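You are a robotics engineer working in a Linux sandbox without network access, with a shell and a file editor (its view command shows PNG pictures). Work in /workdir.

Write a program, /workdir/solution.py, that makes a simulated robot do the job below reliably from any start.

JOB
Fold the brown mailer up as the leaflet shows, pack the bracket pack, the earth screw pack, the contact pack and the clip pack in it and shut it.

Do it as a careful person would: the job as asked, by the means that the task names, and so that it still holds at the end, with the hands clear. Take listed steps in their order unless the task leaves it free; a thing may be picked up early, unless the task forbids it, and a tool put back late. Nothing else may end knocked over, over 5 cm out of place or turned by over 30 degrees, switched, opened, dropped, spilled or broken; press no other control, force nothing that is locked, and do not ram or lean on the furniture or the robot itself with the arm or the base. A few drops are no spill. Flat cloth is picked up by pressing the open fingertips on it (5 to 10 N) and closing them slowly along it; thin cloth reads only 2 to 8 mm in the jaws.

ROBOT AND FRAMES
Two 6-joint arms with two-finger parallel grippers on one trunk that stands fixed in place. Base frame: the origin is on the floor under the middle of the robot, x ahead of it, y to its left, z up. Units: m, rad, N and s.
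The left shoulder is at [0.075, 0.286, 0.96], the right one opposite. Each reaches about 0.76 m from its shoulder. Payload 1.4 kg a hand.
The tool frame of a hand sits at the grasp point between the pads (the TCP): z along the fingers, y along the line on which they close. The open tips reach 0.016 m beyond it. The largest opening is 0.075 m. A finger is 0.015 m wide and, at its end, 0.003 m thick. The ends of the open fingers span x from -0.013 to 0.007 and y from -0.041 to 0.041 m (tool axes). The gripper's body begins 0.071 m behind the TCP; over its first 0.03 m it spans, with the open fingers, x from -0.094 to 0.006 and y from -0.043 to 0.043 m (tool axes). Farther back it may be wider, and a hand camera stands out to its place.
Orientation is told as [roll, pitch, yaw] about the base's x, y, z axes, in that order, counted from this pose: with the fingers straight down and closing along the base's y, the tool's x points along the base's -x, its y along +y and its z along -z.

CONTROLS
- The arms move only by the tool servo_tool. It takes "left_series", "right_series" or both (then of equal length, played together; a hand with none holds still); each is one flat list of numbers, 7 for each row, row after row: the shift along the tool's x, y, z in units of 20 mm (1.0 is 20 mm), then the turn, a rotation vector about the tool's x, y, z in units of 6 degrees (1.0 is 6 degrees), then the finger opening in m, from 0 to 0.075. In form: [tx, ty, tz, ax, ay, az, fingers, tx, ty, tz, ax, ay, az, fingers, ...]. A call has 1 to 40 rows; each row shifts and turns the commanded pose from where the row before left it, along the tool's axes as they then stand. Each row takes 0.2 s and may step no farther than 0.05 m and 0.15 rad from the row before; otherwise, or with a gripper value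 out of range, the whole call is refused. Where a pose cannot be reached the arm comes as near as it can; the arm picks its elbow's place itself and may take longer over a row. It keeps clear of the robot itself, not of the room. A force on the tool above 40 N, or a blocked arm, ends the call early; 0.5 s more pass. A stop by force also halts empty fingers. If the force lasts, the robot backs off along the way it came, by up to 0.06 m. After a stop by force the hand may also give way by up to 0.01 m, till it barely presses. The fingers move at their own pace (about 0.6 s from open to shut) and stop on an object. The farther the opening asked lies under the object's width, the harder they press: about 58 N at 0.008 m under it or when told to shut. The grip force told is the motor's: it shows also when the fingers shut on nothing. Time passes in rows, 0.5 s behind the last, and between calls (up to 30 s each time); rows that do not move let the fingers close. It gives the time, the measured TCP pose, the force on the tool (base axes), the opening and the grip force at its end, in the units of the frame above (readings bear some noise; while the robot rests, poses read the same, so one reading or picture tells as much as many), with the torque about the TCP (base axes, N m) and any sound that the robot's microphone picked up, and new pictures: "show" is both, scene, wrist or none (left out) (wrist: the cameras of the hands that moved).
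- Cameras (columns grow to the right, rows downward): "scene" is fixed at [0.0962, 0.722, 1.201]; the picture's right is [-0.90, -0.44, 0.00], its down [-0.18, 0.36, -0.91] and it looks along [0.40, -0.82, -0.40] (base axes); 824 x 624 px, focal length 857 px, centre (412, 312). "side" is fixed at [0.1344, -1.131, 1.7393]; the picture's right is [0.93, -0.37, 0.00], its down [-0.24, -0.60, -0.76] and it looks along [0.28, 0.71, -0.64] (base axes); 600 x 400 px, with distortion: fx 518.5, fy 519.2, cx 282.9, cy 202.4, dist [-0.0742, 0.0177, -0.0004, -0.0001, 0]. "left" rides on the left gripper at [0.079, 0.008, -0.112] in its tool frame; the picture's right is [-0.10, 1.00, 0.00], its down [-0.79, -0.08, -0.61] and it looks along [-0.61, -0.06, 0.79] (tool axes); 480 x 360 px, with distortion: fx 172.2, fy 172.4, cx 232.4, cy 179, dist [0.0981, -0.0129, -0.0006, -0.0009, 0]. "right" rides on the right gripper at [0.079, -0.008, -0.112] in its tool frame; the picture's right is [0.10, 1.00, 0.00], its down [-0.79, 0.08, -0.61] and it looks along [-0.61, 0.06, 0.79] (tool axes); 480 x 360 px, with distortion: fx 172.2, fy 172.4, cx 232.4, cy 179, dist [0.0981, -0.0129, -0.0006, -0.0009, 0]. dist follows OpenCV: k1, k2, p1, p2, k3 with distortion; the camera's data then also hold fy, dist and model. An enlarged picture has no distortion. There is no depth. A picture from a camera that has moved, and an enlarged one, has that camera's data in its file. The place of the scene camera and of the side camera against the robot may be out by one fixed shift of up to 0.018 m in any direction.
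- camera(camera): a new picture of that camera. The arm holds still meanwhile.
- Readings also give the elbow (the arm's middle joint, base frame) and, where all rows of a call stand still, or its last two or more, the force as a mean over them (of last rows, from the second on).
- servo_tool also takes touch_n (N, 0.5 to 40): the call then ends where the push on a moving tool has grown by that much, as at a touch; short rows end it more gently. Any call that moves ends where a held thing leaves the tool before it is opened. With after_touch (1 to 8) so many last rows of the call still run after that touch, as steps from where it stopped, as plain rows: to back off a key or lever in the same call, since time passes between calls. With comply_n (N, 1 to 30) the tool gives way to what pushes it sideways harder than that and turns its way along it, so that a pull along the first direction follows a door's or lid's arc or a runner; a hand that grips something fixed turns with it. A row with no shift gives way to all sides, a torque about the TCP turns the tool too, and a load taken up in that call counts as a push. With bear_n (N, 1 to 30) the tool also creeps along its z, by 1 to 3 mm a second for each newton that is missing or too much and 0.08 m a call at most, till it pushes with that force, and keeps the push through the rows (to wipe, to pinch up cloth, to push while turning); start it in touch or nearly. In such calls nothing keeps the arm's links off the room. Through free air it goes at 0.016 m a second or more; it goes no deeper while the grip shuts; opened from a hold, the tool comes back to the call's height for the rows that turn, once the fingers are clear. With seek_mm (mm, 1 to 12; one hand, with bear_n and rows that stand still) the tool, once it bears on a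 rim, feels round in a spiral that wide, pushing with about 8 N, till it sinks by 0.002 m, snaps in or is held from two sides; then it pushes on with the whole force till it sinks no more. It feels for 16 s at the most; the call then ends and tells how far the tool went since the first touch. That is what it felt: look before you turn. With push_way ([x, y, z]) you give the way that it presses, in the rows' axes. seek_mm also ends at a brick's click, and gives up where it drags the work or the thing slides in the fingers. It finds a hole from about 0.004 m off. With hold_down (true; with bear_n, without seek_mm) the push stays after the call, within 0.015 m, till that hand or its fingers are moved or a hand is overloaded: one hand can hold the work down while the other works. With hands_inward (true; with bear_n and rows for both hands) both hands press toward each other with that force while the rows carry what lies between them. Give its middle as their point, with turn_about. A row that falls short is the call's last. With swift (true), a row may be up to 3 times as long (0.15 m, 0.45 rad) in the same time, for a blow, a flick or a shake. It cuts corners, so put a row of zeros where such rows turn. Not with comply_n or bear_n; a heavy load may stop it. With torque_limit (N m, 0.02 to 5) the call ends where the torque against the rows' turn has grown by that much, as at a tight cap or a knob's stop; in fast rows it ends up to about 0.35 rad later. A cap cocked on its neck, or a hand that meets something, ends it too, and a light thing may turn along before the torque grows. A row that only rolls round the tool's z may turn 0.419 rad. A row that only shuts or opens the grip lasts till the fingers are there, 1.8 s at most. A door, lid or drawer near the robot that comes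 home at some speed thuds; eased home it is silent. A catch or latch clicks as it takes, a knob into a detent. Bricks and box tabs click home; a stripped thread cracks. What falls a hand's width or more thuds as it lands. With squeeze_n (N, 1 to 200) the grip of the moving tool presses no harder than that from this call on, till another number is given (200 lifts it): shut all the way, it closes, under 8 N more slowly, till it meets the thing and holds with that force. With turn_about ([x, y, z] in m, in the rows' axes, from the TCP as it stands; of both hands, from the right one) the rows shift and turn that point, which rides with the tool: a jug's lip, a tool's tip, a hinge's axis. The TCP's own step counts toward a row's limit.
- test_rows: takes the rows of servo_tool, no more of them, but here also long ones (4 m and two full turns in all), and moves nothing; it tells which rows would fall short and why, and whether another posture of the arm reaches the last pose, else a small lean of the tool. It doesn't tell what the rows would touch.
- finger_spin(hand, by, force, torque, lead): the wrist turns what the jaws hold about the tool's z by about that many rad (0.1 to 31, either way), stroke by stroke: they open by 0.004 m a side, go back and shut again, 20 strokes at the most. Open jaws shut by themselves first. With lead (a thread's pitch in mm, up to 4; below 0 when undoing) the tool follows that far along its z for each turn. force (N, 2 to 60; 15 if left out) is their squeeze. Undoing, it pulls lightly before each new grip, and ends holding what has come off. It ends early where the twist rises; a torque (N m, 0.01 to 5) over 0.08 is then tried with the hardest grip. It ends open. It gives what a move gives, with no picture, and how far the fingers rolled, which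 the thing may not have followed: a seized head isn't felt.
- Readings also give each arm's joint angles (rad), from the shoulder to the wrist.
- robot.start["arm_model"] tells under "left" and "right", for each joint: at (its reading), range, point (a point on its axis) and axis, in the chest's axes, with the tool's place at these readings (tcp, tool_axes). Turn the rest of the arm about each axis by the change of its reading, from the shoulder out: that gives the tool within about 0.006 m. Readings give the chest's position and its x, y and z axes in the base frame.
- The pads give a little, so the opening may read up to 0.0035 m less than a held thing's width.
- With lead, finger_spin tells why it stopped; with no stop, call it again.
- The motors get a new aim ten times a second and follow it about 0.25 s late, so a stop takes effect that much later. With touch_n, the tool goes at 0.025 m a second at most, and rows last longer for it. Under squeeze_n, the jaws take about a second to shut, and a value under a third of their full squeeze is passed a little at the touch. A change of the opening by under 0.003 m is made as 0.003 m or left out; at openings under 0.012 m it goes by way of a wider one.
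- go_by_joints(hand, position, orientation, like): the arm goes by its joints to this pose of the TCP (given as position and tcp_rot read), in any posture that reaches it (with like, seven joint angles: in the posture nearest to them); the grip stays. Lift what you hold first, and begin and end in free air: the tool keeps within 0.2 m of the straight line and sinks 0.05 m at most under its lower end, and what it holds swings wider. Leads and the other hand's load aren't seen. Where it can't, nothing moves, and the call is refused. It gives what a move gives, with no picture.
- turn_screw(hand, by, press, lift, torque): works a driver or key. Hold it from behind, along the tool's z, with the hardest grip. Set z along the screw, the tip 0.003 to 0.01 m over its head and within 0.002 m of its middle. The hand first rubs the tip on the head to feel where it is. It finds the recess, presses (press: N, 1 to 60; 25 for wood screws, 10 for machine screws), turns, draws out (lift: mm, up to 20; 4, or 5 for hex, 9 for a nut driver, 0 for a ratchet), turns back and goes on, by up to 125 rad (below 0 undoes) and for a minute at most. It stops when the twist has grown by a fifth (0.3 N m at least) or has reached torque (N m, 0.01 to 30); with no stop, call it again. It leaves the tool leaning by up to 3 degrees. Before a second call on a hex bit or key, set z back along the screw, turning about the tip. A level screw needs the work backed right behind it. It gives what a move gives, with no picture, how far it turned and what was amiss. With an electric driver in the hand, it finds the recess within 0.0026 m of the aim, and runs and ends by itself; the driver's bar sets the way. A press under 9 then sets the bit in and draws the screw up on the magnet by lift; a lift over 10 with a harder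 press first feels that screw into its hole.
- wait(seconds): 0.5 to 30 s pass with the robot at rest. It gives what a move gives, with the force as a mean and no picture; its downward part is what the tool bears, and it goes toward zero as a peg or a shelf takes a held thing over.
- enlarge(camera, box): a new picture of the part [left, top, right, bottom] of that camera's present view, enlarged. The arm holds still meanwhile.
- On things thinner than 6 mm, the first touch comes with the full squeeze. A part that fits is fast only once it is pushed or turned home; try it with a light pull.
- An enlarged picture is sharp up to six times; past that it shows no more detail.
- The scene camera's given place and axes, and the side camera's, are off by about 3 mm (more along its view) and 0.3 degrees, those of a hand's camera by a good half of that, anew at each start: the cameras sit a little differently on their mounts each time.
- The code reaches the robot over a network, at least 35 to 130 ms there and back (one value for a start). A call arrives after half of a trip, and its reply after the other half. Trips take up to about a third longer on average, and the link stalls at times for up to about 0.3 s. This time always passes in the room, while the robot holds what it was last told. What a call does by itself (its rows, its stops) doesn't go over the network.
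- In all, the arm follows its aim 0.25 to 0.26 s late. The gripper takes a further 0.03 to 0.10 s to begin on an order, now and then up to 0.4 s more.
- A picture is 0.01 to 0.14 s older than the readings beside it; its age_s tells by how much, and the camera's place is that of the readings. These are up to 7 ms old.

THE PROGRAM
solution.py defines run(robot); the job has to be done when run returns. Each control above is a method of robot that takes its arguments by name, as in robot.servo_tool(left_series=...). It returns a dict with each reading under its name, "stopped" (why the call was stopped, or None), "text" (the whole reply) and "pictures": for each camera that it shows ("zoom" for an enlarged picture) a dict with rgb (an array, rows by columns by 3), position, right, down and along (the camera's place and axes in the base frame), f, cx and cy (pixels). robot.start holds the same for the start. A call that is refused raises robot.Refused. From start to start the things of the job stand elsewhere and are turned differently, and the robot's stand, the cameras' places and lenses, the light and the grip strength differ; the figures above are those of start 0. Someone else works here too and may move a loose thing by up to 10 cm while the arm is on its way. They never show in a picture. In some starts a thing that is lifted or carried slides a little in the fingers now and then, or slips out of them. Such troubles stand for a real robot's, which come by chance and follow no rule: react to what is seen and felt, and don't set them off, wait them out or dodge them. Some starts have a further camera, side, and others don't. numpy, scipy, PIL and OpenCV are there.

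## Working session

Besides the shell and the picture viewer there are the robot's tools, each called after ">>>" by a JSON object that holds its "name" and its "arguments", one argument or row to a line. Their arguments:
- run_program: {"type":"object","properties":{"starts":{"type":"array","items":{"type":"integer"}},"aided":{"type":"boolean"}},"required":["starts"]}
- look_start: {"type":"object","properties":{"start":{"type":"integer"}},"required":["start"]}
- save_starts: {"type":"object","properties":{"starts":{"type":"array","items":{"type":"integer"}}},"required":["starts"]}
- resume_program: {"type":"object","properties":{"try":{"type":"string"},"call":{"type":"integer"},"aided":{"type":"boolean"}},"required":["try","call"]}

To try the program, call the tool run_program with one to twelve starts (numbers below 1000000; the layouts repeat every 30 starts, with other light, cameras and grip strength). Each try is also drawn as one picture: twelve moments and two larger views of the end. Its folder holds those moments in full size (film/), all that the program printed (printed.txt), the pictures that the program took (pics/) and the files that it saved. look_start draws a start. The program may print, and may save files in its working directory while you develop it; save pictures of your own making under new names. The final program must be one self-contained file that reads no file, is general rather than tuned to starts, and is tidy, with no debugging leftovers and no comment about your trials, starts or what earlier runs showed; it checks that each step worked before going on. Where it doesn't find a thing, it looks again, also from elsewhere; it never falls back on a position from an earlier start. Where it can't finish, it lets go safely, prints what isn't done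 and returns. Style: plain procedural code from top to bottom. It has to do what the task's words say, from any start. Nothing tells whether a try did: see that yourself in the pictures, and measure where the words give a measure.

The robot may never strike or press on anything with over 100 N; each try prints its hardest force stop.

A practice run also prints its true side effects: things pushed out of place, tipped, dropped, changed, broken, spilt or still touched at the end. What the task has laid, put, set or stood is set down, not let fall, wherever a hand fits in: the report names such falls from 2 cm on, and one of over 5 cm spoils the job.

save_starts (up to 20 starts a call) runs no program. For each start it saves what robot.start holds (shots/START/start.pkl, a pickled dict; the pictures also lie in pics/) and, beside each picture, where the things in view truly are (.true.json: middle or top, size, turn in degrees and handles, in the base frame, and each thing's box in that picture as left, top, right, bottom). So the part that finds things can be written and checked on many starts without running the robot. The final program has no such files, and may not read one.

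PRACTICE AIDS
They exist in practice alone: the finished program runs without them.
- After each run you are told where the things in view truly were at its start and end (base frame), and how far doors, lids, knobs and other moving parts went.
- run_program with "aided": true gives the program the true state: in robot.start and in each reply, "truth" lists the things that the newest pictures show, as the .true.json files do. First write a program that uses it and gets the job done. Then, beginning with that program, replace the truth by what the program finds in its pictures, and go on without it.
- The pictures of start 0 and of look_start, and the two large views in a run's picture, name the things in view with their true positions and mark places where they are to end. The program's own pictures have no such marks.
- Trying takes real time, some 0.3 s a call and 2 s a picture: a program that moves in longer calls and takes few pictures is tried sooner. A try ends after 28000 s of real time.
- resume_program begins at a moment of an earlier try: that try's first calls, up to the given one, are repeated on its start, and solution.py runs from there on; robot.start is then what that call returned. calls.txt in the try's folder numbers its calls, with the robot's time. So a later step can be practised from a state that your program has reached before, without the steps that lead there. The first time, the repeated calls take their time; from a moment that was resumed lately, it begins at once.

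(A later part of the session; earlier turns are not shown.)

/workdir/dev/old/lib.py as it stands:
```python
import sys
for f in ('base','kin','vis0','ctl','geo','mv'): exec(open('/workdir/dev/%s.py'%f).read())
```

```bash
cd /workdir && cat runs/056_start3/log.txt | cut -c1-220 | head -70; sed -n '/MARK fold_wings/,$p' runs/054_start11/printed.txt | cut -c1-220
```

```text
 resync r True [-1. -1. -1.]
 look#0 r OK 0.77 3 moved [ 1.8 -0.9  0.1] err [ 3. -0. -0.] tfl=51/40
pressed r [ -6.5 105.   60.3] e [-1 -2 -5] w9.4 bwa=90 fwa=90 liwa=101 lwto=79 li=-11 riwa=96 rlwi=101 rowa=90 rwto=84 tfl=40 | 417 -36 0 a-2 t0 
 look#1 l OK 0.78 1 moved [-0.7 -0.1  0.2] err [ 3. -1. -1.] lwto=83/79 rwto=79/86 riwa=100/94
reach l [ 98.7 120.1 179.3] e [1 0 6] w74.9 bwa=90 fwa=90 llwi=97 lwto=79 li=-11 riwa=94 rlwi=101 rowa=90 rwto=87 tfl=40 | 417 -36 0 a-2 t0 
go l [ 97.5  61.4 187.4] e [ 0 16 12] w74.9 bwa=89 fwa=90 llwi=97 lwto=79 li=-16 riwa=86 rlwi=101 rowa=90 rwto=94 tfl=67 | 419 -37 16 a-3 t9 
go l [ -1.   59.4 158.3] e [12  9  7] w74.9 liwa=101 llwi=97 lowa=90 lwto=79 li=35 rbea=90 riwa=86 rlwi=100 rowa=90 rwto=94 | 417 -36 15 a-2 t8 
MARK fold_wings 558 t=1011 fwa=90 llwi=102 li=-8 rbea=90 rfea=90 riwa=97 rlwi=90 rowa=90 rwto=82 tfl=48 | 426 -40 0 a0 t0
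 look#75 r OK 0.83 5 moved [3.7 0.5 0.1] err [1. 4. 0.] 
pressed r [ -6.3 104.3  60.5] e [-1 -1 -5] w9.3 bwa=89 fwa=90 li=-8 rbea=90 rfea=90 riwa=96 rlwi=90 rowa=90 rwto=83 tfl=48 | 426 -40 0 a0 t0 
 look#76 l OK 0.83 0 moved [ 1.1 -0.2  0.2] err [2. 5. 1.] rwto=80/86 riwa=100/94
lowered l [-15.1  49.9 146.9] e [ 0 -1 -3] w75.0 llwi=102 lwto=80 li=38 rbea=90 rfea=90 riwa=94 rlwi=90 rowa=90 rwto=86 tfl=53 | 425 -39 0 a0 t0 
follow 1.8 l [-26.6  49.9 135.4] e [-10  -1  -7] w69.6 llwi=102 lwto=80 li=46 rbea=90 rfea=90 riwa=94 rlwi=90 rowa=90 rwto=86 tfl=54 | 424 -39 0 a1 t0 
follow 3.3 l [-25.6  51.2 134.7] e [-9  0 -7] w69.6 llwi=102 lwto=80 li=46 rbea=90 rfea=90 riwa=94 rlwi=90 rowa=90 rwto=86 tfl=57 | 424 -39 0 a1 t0 
follow 4.3 l [-24.   51.8 136.8] e [-7  1 -5] w69.6 llwi=102 lwto=80 li=45 rbea=90 rfea=90 riwa=94 rlwi=90 rowa=90 rwto=86 tfl=57 | 424 -39 0 a1 t0 
follow 3.6 l [-21.2  51.9 138. ] e [-5  1  3] w60.9 llwi=102 lwto=80 li=43 rbea=90 rfea=90 riwa=94 rlwi=90 rowa=90 rwto=86 tfl=73 | 424 -39 0 a1 t0 
follow 3.7 l [-18.9  52.  135.1] e [-3  1  0] w61.0 llwi=102 lwto=80 li=43 rbea=90 rfea=90 riwa=94 rlwi=90 rowa=90 rwto=86 tfl=79 | 424 -39 0 a1 t0 
follow 4.3 l [-20.9  52.4 127.7] e [-6  1  0] w54.1 llwi=102 lwto=80 li=47 rbea=90 rfea=90 riwa=94 rlwi=90 rowa=90 rwto=86 tfl=93 | 424 -39 0 a1 t0 
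follow 4.5 l [-15.7  52.2 126.9] e [-1  1 -1] w54.2 llwi=102 lwto=80 li=46 rbea=90 rfea=90 riwa=94 rlwi=90 rowa=90 rwto=86 tfl=103 | 424 -39 0 a1 t0 
follow 4.5 l [-13.6  51.3 122.9] e [1 0 1] w46.1 llwi=102 lwto=80 li=49 rbea=90 rfea=90 riwa=94 rlwi=90 rowa=90 rwto=87 tfl=115 | 426 -39 0 a0 t0 
follow 4.3 l [-17.8  50.9 115.1] e [3 0 3] w46.0 llwi=102 lwto=80 li=54 rbea=90 rfea=90 riwa=93 rlwi=90 rowa=90 rwto=87 tfl=115 | 427 -39 0 a-1 t0 
follow 4.3 l [-17.8  51.3 114.9] e [3 0 3] w46.0 llwi=102 lwto=80 li=54 rbea=90 rfea=90 riwa=93 rlwi=90 rowa=90 rwto=87 tfl=115 | 427 -39 0 a-1 t0 
follow 4.1 l [-18.4  50.7 114.4] e [3 0 2] w46.0 llwi=102 lwto=80 li=54 rbea=90 rfea=90 riwa=93 rlwi=90 rowa=90 rwto=87 tfl=115 | 427 -39 0 a-1 t0 
follow 3.6 l [-23.6  50.  105.4] e [ 2 -1  1] w46.0 llwi=102 lwto=80 li=58 rbea=90 rfea=90 riwa=93 rlwi=90 rowa=90 rwto=87 tfl=114 | 427 -39 0 a-1 t0 
follow 3.3 l [-26.1  50.3  97.9] e [ 3 -1  3] w46.0 llwi=102 lwto=80 li=62 rbea=90 rfea=90 riwa=93 rlwi=90 rowa=90 rwto=87 tfl=115 | 427 -39 0 a-1 t0  TIGHT l3:0.60
follow 2.5 l [-26.2  50.2  97.5] e [ 3 -1  2] w46.0 llwi=102 lwto=80 li=62 rbea=90 rfea=90 riwa=93 rlwi=90 rowa=90 rwto=87 tfl=115 | 427 -39 0 a-1 t0  TIGHT l3:0.60
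follow 3.2 l [-29.1  50.6  90.6] e [3 0 3] w46.1 lfea=90 llwi=102 lwto=80 rbea=90 rfea=90 riwa=93 rlwi=90 rowa=90 rwto=87 tfl=114 | 427 -39 0 a-1 t0  TIGHT l3:0.54
follow 2.6 l [-29.4  50.   89.6] e [ 2 -1  3] w46.1 lfea=90 llwi=102 lwto=80 rbea=90 rfea=90 riwa=93 rlwi=90 rowa=90 rwto=87 tfl=114 | 427 -39 0 a-1 t0  TIGHT l3:0.54
in l [-29.4  50.   89.6] e [ 2 -1  3] w46.1 lfea=90 llwi=102 lwto=80 rbea=90 rfea=90 riwa=93 rlwi=90 rowa=90 rwto=87 tfl=114 | 427 -39 0 a-1 t0 
open l [-35.7  49.2  93.7] e [ 9 -2  1] w68.7 lfea=90 llwi=102 lwto=80 rbea=90 rfea=90 riwa=93 rlwi=90 rowa=90 rwto=87 tfl=103 | 427 -39 0 a-1 t0  TIGHT l3:0.59
down l [-43.6  53.5  73.5] e [ 5  2 -4] w68.4 lfea=90 liwa=99 llwi=102 lwto=80 rbea=90 rfea=90 riwa=93 rlwi=90 rowa=90 rwto=87 | 427 -39 0 a-1 t0 
press l [-42.6  52.8  71.5] e [ 6  2 -6] w68.2 lfea=90 liwa=99 llwi=102 lwto=80 rbea=90 rfea=90 riwa=93 rlwi=90 rowa=90 rwto=87 | 427 -39 0 a-1 t0 
free l [-38.4 125.9 149.7] e [9 0 2] w68.4 fwa=89 lwto=80 li=91 rbea=90 rfea=90 riwa=93 rlwi=90 rowa=90 rwto=88 tfl=88 | 427 -39 0 a-1 t0 
 look#77 l OK 0.89 6 moved [-1.  -3.6  0.1] err [1. 7. 1.] li=88/91 tfl=84/88 liwa=103/99
MARK shut_mailer 594 t=1067 lfea=90 lowa=90 lwto=80 rbea=90 rfea=90 riwa=93 rlwi=90 rowa=90 rwto=87 | 427 -39 0 a-1 t0
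The mailer is folded, packed and shut.
```

```bash
cd /workdir && cat /tmp/g1.py; cat /tmp/lay.py; cat /tmp/m11.py; cat dev/lib.py | head -30
```

```text
exec(open('/tmp/mock.py').read())
import json
FR={**{s:.15 for s in (3,11,15,17,26)},**{s:.30 for s in (0,10,12,22,29)}}
for s in range(30):
    T={t['name']:t for f in glob.glob('/workdir/shots/%d/pics/*.true.json'%s) for t in json.load(open(f))['things']}
    m=T['brown mailer']; fr=FR.get(s,.24); reset(fr,(*m['centre'][:2],m['yaw']+90)); PLACE.clear()
    for n in PACKS:
        if n in T: PLACE[n]=np.array([*T[n]['centre'][:2],T[n]['yaw']])
    out=[]
    for n in PLACE:
        pts=obstacles(but=n); short=PACKS[n]['size'][0]<65
        pk=max(grip_ease(n,PLACE[n],g,pts) for g in packing_grips(n))
        if pk<.5 or in_the_way(n):
            gs=[(t,p,0) for t in range(0,360,90 if short else 180) for p in (30,15,0,-22,-40)]
            a=max((grip_ease(n,PLACE[n],g,pts),g) for g in gs)
            b=max((grip_ease(n,PLACE[n],g,pts),g) for g in [(t,p,r) for t,p,_ in gs for r in (-12,12)])
            if a[0]<.6 or pk<.3: out.append('%s %s way%d pk%.1f | %.1f %s | %.1f %s'%(n[:5],PLACE[n].round(2),in_the_way(n),pk,*a,*b))
    for o in out: print(s,o)
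import sys
exec(open('/workdir/dev/lib.py').read())
import json,glob
def things(s):
    T={}
    for f in glob.glob('/workdir/shots/%d/pics/*.true.json'%s):
        d=json.load(open(f))
        for t in (d if isinstance(d,list) else d.get('things',d)): T[t['name']]=t
    return T
ims=[];S=320
P=lambda p:(int(S/2-p[1]*S/1.3),int(S*.72-(p[0]-.05)*S/1.3))
names=set()
for s in range(30):
    T=things(s); names|={n for n in T if 'mailer' not in n}
    im=np.full((int(S*.75),S,3),255,np.uint8)
    m=T['brown mailer']; X[:]=0; X[:3]=*m['centre'][:2],np.radians(m['yaw']+90)
    for n,(R,t) in frames(X).items():
        pts=np.array([(x,y,0) for x,y in PANELS[n][3]])/1000@R.T+t
        cv2.fillPoly(im,[np.array([P(p) for p in pts])],(140,190,220))
    for n,c in (('bracket pack',(255,0,0)),('earth screw pack',(0,160,0)),('contact pack',(0,130,255)),('clip pack',(0,0,220)))+tuple((n,(90,90,90)) for n in T if 'mailer' not in n and 'pack' not in n):
        if n not in T: print(s,'no',n); continue
        t=T[n]; a=np.array([(x,y,0) for x,y in rect(-.5,.5,-.5,.5)])*[*t['size'][:2],0]@rz(t['yaw']).T+t.get('centre',t.get('top'))
        cv2.fillPoly(im,[np.array([P(p) for p in a])],c)
    for g in (1,-1):
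        cv2.circle(im,P((.075,g*.286)),int(.48*S/1.3),(180,180,180))
    cv2.putText(im,str(s),(3,14),0,.5,(0,0,0)); cv2.rectangle(im,(0,0),(S-1,int(S*.75)-1),(0,0,0)); ims.append(im)
sheet(ims,6); print(names)
exec(open('/tmp/mock.py').read())
F={'front wall':89,'back wall':89,'lid':-10,'tuck flap':50}
for box in ((.4,0,-12),(.4,.02,-16)):
    print('--',box); reset(.15,box,F)
    do('take',take_wall,'left',on_side_wall); do('peek',peek,'right',*BESIDE); do('wing',fold_wing,'right'); do('peek2',peek,'right',*AT_LID); report()
    reset(.15,box,{'front wall':80,'back wall':88,'left back ear':-18,'right back ear':-18})
    do('hold',take_wall,'left',on_front_wall); do('peek',peek,'right'); do('ear',sweep_ear,'right','back',155); report()
import sys,glob
for f in sorted(glob.glob('/workdir/src/[a-y]_*.py'))+['/workdir/dev/dbg.py','/workdir/dev/geo.py']: exec(compile(open(f).read(),f,'exec'))
```

```bash
cd /workdir && python /tmp/lay.py 2>&1 | head -50
```

```text
{'contact pack', 'bracket pack', 'leaflet', 'earth screw pack', 'clip pack'}
```

```bash
cd /workdir && python /tmp/g1.py 2>&1 | head -50
```

```text
0 conta [   0.56   -0.54 -111.  ] way0 pk-1.2 | 1.0 (90, -22, 0) | 1.0 (180, 30, -12)
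3 conta [   0.26   -0.18 -178.  ] way1 pk-2.0 | 1.0 (270, 30, 0) | 1.0 (270, 15, 12)
3 clip  [  0.28  -0.32 -35.  ] way1 pk-2.0 | 1.0 (90, 30, 0) | 1.0 (90, 30, -12)
4 earth [  0.28   0.24 175.  ] way1 pk-2.0 | 1.0 (180, 15, 0) | 1.0 (270, 0, 12)
4 conta [ 0.29 -0.37 25.  ] way0 pk-2.0 | 1.0 (270, 15, 0) | 1.0 (270, 30, 12)
6 clip  [ 0.29 -0.29  5.  ] way1 pk-2.0 | 1.0 (270, 15, 0) | 1.0 (270, 30, 12)
9 clip  [ 0.32 -0.22 24.  ] way1 pk-0.4 | 1.0 (270, 30, 0) | 1.0 (270, 30, 12)
11 brack [  0.25   0.36 -67.  ] way1 pk0.3 | 1.0 (0, 30, 0) | 1.0 (0, 15, -12)
14 brack [  0.28   0.22 166.  ] way1 pk-0.3 | 1.0 (180, 15, 0) | 1.0 (180, 15, 12)
15 brack [  0.22   0.45 -86.  ] way0 pk-0.9 | 0.1 (180, 30, 0) | 0.3 (180, 15, 12)
15 clip  [  0.22  -0.31 161.  ] way1 pk-2.0 | 0.9 (180, 30, 0) | 1.0 (180, 30, 12)
16 clip  [  0.32  -0.4  -31.  ] way0 pk0.1 | 1.0 (270, 30, 0) | 1.0 (270, 30, 12)
17 conta [  0.32  -0.49 -16.  ] way0 pk-1.6 | 1.0 (270, 15, 0) | 1.0 (270, 30, 12)
19 clip  [   0.3    -0.37 -154.  ] way0 pk-2.0 | 1.0 (180, 15, 0) | 1.0 (180, 30, -12)
21 conta [  0.32  -0.23 158.  ] way1 pk-1.0 | 1.0 (270, 15, 0) | 1.0 (270, 30, -12)
26 conta [  0.31  -0.37 -24.  ] way0 pk-1.8 | 1.0 (270, 30, 0) | 1.0 (270, 30, -12)
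```

View /tmp/l.png

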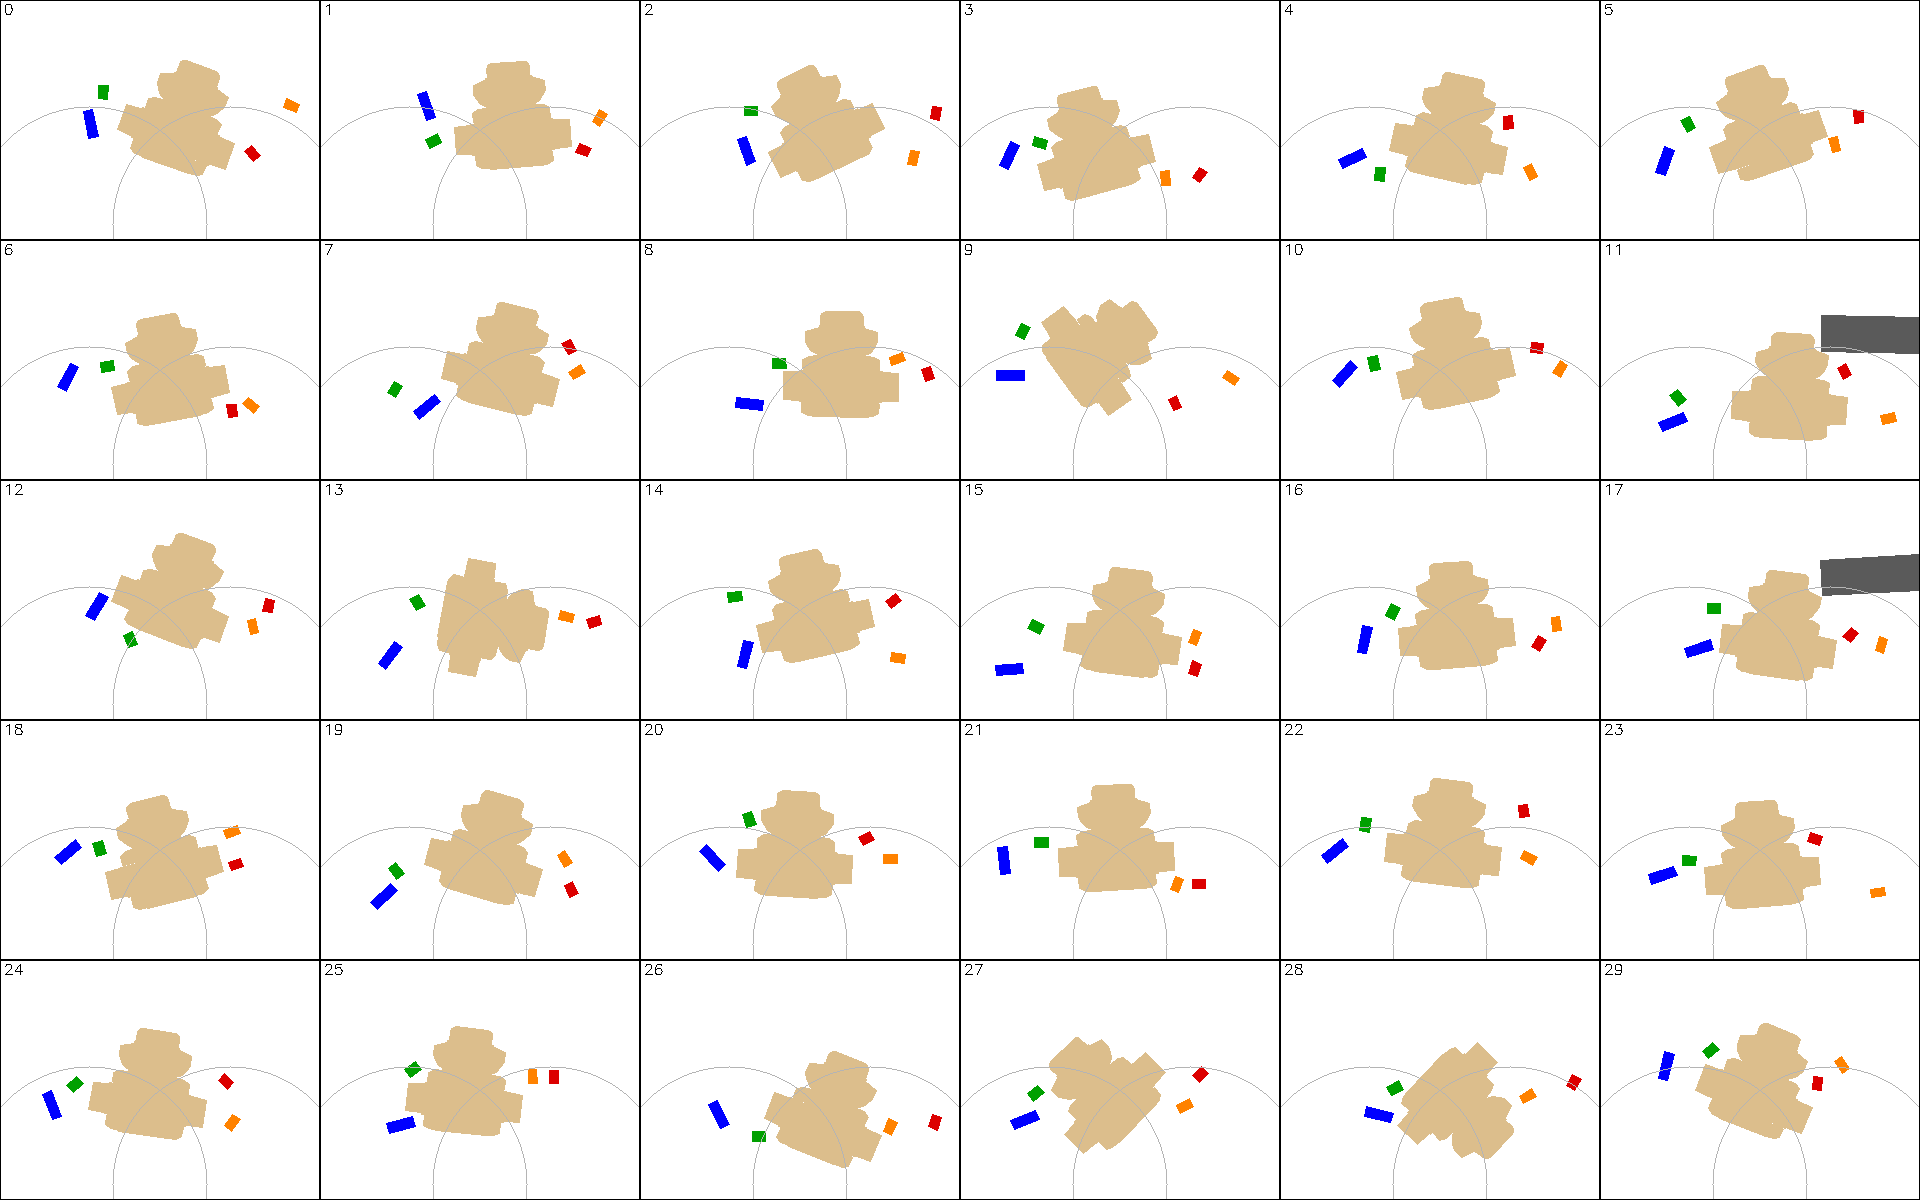

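```bash
cd /workdir && sed -n '/MARK fold_left_ears/,$p' runs/054_start28/printed.txt | cut -c1-200; echo; sed -n '/MARK fold_left_ears/,/MARK fold_left_side/p' runs/054_start4/printed.txt | cut -c1-200
```

```text
MARK fold_left_ears 346 t=696 bwa=89 fwa=77 lfea=81 rbea=84 rfea=88 | 413 -4 1 a-9 t0
 look#54 l OK 0.87 1 moved [-3.5 -4.9  0.1] err [ 3.  2. -0.] 
tilt r [-63.1  54.2  51.8] e [ 2 -4  2] w2.2 bwa=86 fwa=70 lfea=81 lowa=-6 rbea=84 rfea=88 rowa=3 | 416 -2 29 a0 t11 
under l [-16.7 211.3  17.9] e [-5  3 -2] w0.0 bwa=86 fwa=69 lfea=81 lowa=-6 rbea=84 rfea=88 rowa=4 | 414 -2 28 a0 t11 
level l [-13.8 204.4  42.8] e [-2  0 -2] w0.0 fwa=78 lbea=80 lfea=81 liwa=7 lowa=23 lwto=8 rbea=84 rfea=88 | 415 6 1 a0 t0 
64 l [-14.  151.4  96.7] e [-2 -1  1] w8.1 fwa=78 lbea=84 lfea=81 liwa=7 lowa=60 lwto=8 rbea=84 rfea=88 | 415 6 1 a0 t0 
88 l [-18.7 109.8 102.4] e [-6 -1 -1] w55.5 fwa=86 lbea=89 lfea=89 liwa=5 lowa=85 lwto=6 rbea=84 rfea=88 | 415 6 1 a0 t0 
124 l [-16.6  86.6  95. ] e [-4  1 -3] w55.5 fwa=86 lbea=90 lfea=90 liwa=12 lowa=90 lwto=26 rbea=84 rfea=88 | 415 6 1 a0 t0 
160 l [-20.6  60.3  86.4] e [-8 -7  2] w57.7 fwa=86 lbea=90 lfea=90 liwa=12 lowa=90 lwto=60 rbea=84 rfea=88 | 415 6 0 a0 t0 
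180 l [-21.2  56.1  70.1] e [-8 -5 -1] w57.3 fwa=86 lbea=90 lfea=90 liwa=26 lowa=90 lwto=69 rbea=84 rfea=88 | 415 6 0 a0 t0 
215 l [-20.9  60.9  39.4] e [-8 -1 -7] w54.6 bwa=83 fwa=86 lbea=90 lfea=90 liwa=56 lowa=90 lwto=78 rbea=84 rfea=88 | 415 6 0 a0 t0 
237 l [-17.8  70.4  28.6] e [-5  0 -4] w43.4 bwa=84 fwa=86 lbea=90 lfea=90 liwa=64 lowa=90 lwto=84 rbea=84 rfea=88 | 415 6 1 a0 t0 
248 l [-16.7  78.9  23. ] e [-4  2 -4] w34.7 bwa=84 fwa=86 lbea=90 lfea=90 liwa=71 lowa=90 lwto=88 rbea=84 rfea=88 | 415 6 1 a0 t0 
pinch l [-14.1  99.4  20.3] e [-1  0 -5] w8.4 bwa=84 fwa=87 lbea=90 lfea=90 liwa=112 lowa=90 lwto=68 rbea=84 rfea=88 | 415 4 1 a0 t0  STOP stopped in row 1 (left hand): the held thing left the tool; t
stroke l [-17.1 100.3   7.9] e [-5  1 -9] w9.3 bwa=84 fwa=87 lbea=90 lfea=90 liwa=102 lowa=90 lwto=78 rbea=84 rfea=88 | 414 4 1 a0 t0 
ease l [-15.6 101.3   8.8] e [-3  2 -4] w13.3 fwa=87 lbea=90 lfea=90 liwa=102 lowa=90 lwto=78 rbea=84 rfea=88 | 415 4 1 a0 t0 
pinch l [-12.1  98.8  26.3] e [1 0 1] w8.4 fwa=87 lbea=90 lfea=90 liwa=109 lowa=90 lwto=71 rbea=84 rfea=88 | 415 4 2 a0 t1 
stroke l [-15.7  99.3   7.6] e [-3  0 -9] w9.3 bwa=84 fwa=87 lbea=90 lfea=90 liwa=102 lowa=90 lwto=78 rbea=84 rfea=88 | 415 3 1 a0 t0 
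ease l [-14.4 100.2   9. ] e [-2  0 -4] w13.3 fwa=87 lbea=90 lfea=90 liwa=102 lowa=90 lwto=78 rbea=84 rfea=88 | 415 3 1 a0 t0 
pinch l [-12.7  97.5  25.6] e [ 1 -1  0] w8.4 fwa=87 lbea=90 lfea=90 liwa=109 lowa=90 lwto=71 rbea=84 rfea=88 | 415 2 1 a0 t0 
stroke l [-16.5  98.    8. ] e [-4 -2 -9] w9.6 bwa=84 fwa=87 lbea=90 lfea=90 liwa=102 lowa=90 lwto=78 rbea=84 rfea=88 | 415 2 1 a0 t0 
ease l [-14.7  99.4   9. ] e [-2  0 -4] w13.3 fwa=87 lbea=90 lfea=90 liwa=102 lowa=90 lwto=78 rbea=84 rfea=88 | 415 2 1 a0 t0 
open l [-3.1 93.3 99.3] e [ 9 -6  7] w30.4 fwa=87 lbea=90 lfea=90 liwa=102 lowa=90 lwto=77 rbea=84 rfea=88 | 415 2 1 a0 t0 
Stopped: the left side wall did not click home. Not done: folding the left side, folding the right side, creasing the tuck flap, packing, folding the wings, shutting the lid

MARK fold_left_ears 315 t=603 bwa=89 fwa=77 lfea=81 rbea=86 rfea=84 | 427 2 1 a-8 t0
 look#47 l OK 0.91 0 moved [ 0.5 -1.8 -0.1] err [-10.  -5.  -1.] 
tilt r [-65.3  55.2  46.3] e [-1 -5 -3] w2.3 bwa=87 fwa=72 lfea=81 lowa=-6 rbea=86 rfea=84 rowa=3 | 422 0 24 a1 t9 
under l [-15.  211.3  17.7] e [-3  2 -2] w0.0 bwa=86 fwa=73 lfea=81 lowa=-6 rbea=86 rfea=84 rowa=4 | 422 -2 24 a0 t10 
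level l [-11.7 203.4  44.3] e [ 0 -1 -1] w0.0 fwa=79 lbea=80 lfea=81 liwa=8 lowa=22 lwto=8 rbea=86 rfea=84 | 423 6 1 a1 t0 
64 l [-12.2 149.4  98.2] e [ 0 -3  3] w8.1 fwa=79 lbea=84 lfea=81 liwa=7 lowa=59 lwto=8 rbea=86 rfea=84 | 423 6 1 a1 t0 
88 l [-17.3 108.6 100.8] e [-5 -2 -3] w55.9 fwa=86 lbea=88 lfea=89 liwa=5 lowa=83 lwto=6 rbea=86 rfea=84 | 423 6 1 a1 t0 
124 l [-17.   86.1  94.4] e [-5  0 -3] w52.9 fwa=86 lbea=90 lfea=90 liwa=12 lowa=90 lwto=20 rbea=86 rfea=84 | 423 6 0 a1 t0 
160 l [-19.2  62.5  85.4] e [-7 -6  2] w55.9 fwa=86 lbea=90 lfea=90 liwa=12 lowa=90 lwto=57 rbea=86 rfea=84 | 423 6 1 a1 t0 
180 l [-19.3  57.   70.1] e [-7 -4  0] w58.9 fwa=86 lbea=90 lfea=90 liwa=15 lowa=90 lwto=77 rbea=86 rfea=84 | 423 6 0 a1 t0 
215 l [-18.6  58.9  42.8] e [-6 -3 -4] w53.0 fwa=86 lbea=90 lfea=90 liwa=42 lowa=90 lwto=88 rbea=86 rfea=84 | 423 6 0 a1 t0 
237 l [-14.9  68.6  30.7] e [-3 -2 -2] w41.7 bwa=84 fwa=86 lbea=90 lfea=90 liwa=58 lowa=90 lwto=90 rbea=86 rfea=84 | 423 6 1 a1 t0 
248 l [-13.5  75.2  25.6] e [-1 -1 -1] w36.1 fwa=86 lbea=90 lfea=90 liwa=67 lowa=90 lwto=92 rbea=86 rfea=84 | 423 6 0 a1 t0 
pinch l [-12.8  98.5  23.2] e [ 0 -1 -2] w8.5 fwa=87 lbea=90 lfea=90 liwa=114 lowa=90 lwto=66 rbea=86 rfea=84 | 422 7 1 a1 t0  STOP stopped in row 1 (left hand): the held thing left the tool; the comm
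stroke l [-18.3  98.6   6.7] e [ -6  -1 -10] w9.6 bwa=87 fwa=87 lbea=90 lfea=90 liwa=100 lowa=90 lwto=80 rbea=86 rfea=84 | 420 7 1 a1 t0  SOUND heard: click, click
ease l [-16.1 100.4   7.9] e [-4  1 -5] w12.5 bwa=87 fwa=87 lbea=90 lfea=90 liwa=100 lowa=90 lwto=80 rbea=86 rfea=84 | 420 8 1 a1 t0 
open l [ -1.1  97.1 100.3] e [11 -2  8] w29.5 fwa=87 lbea=90 lfea=90 liwa=99 lowa=90 lwto=80 rbea=86 rfea=84 | 420 7 1 a1 t0 
 resync l True [-2.  1. -0.]
 look#48 l FAILED 0.59 1 moved [-0.   0.  -0.1] err [-6. -4. -1.] 
 look#49 l FAILED 0.56 3 moved [0. 0. 0.] err [-6. -4. -1.] 
 look#50 l OK 0.75 7 moved [-3.7 -0.   0. ] err [-8. -7. -2.] 
MARK fold_left_side 351 t=657 bwa=88 fwa=88 lwto=80 rbea=86 rfea=84 | 423 5 0 a-1 t0
```

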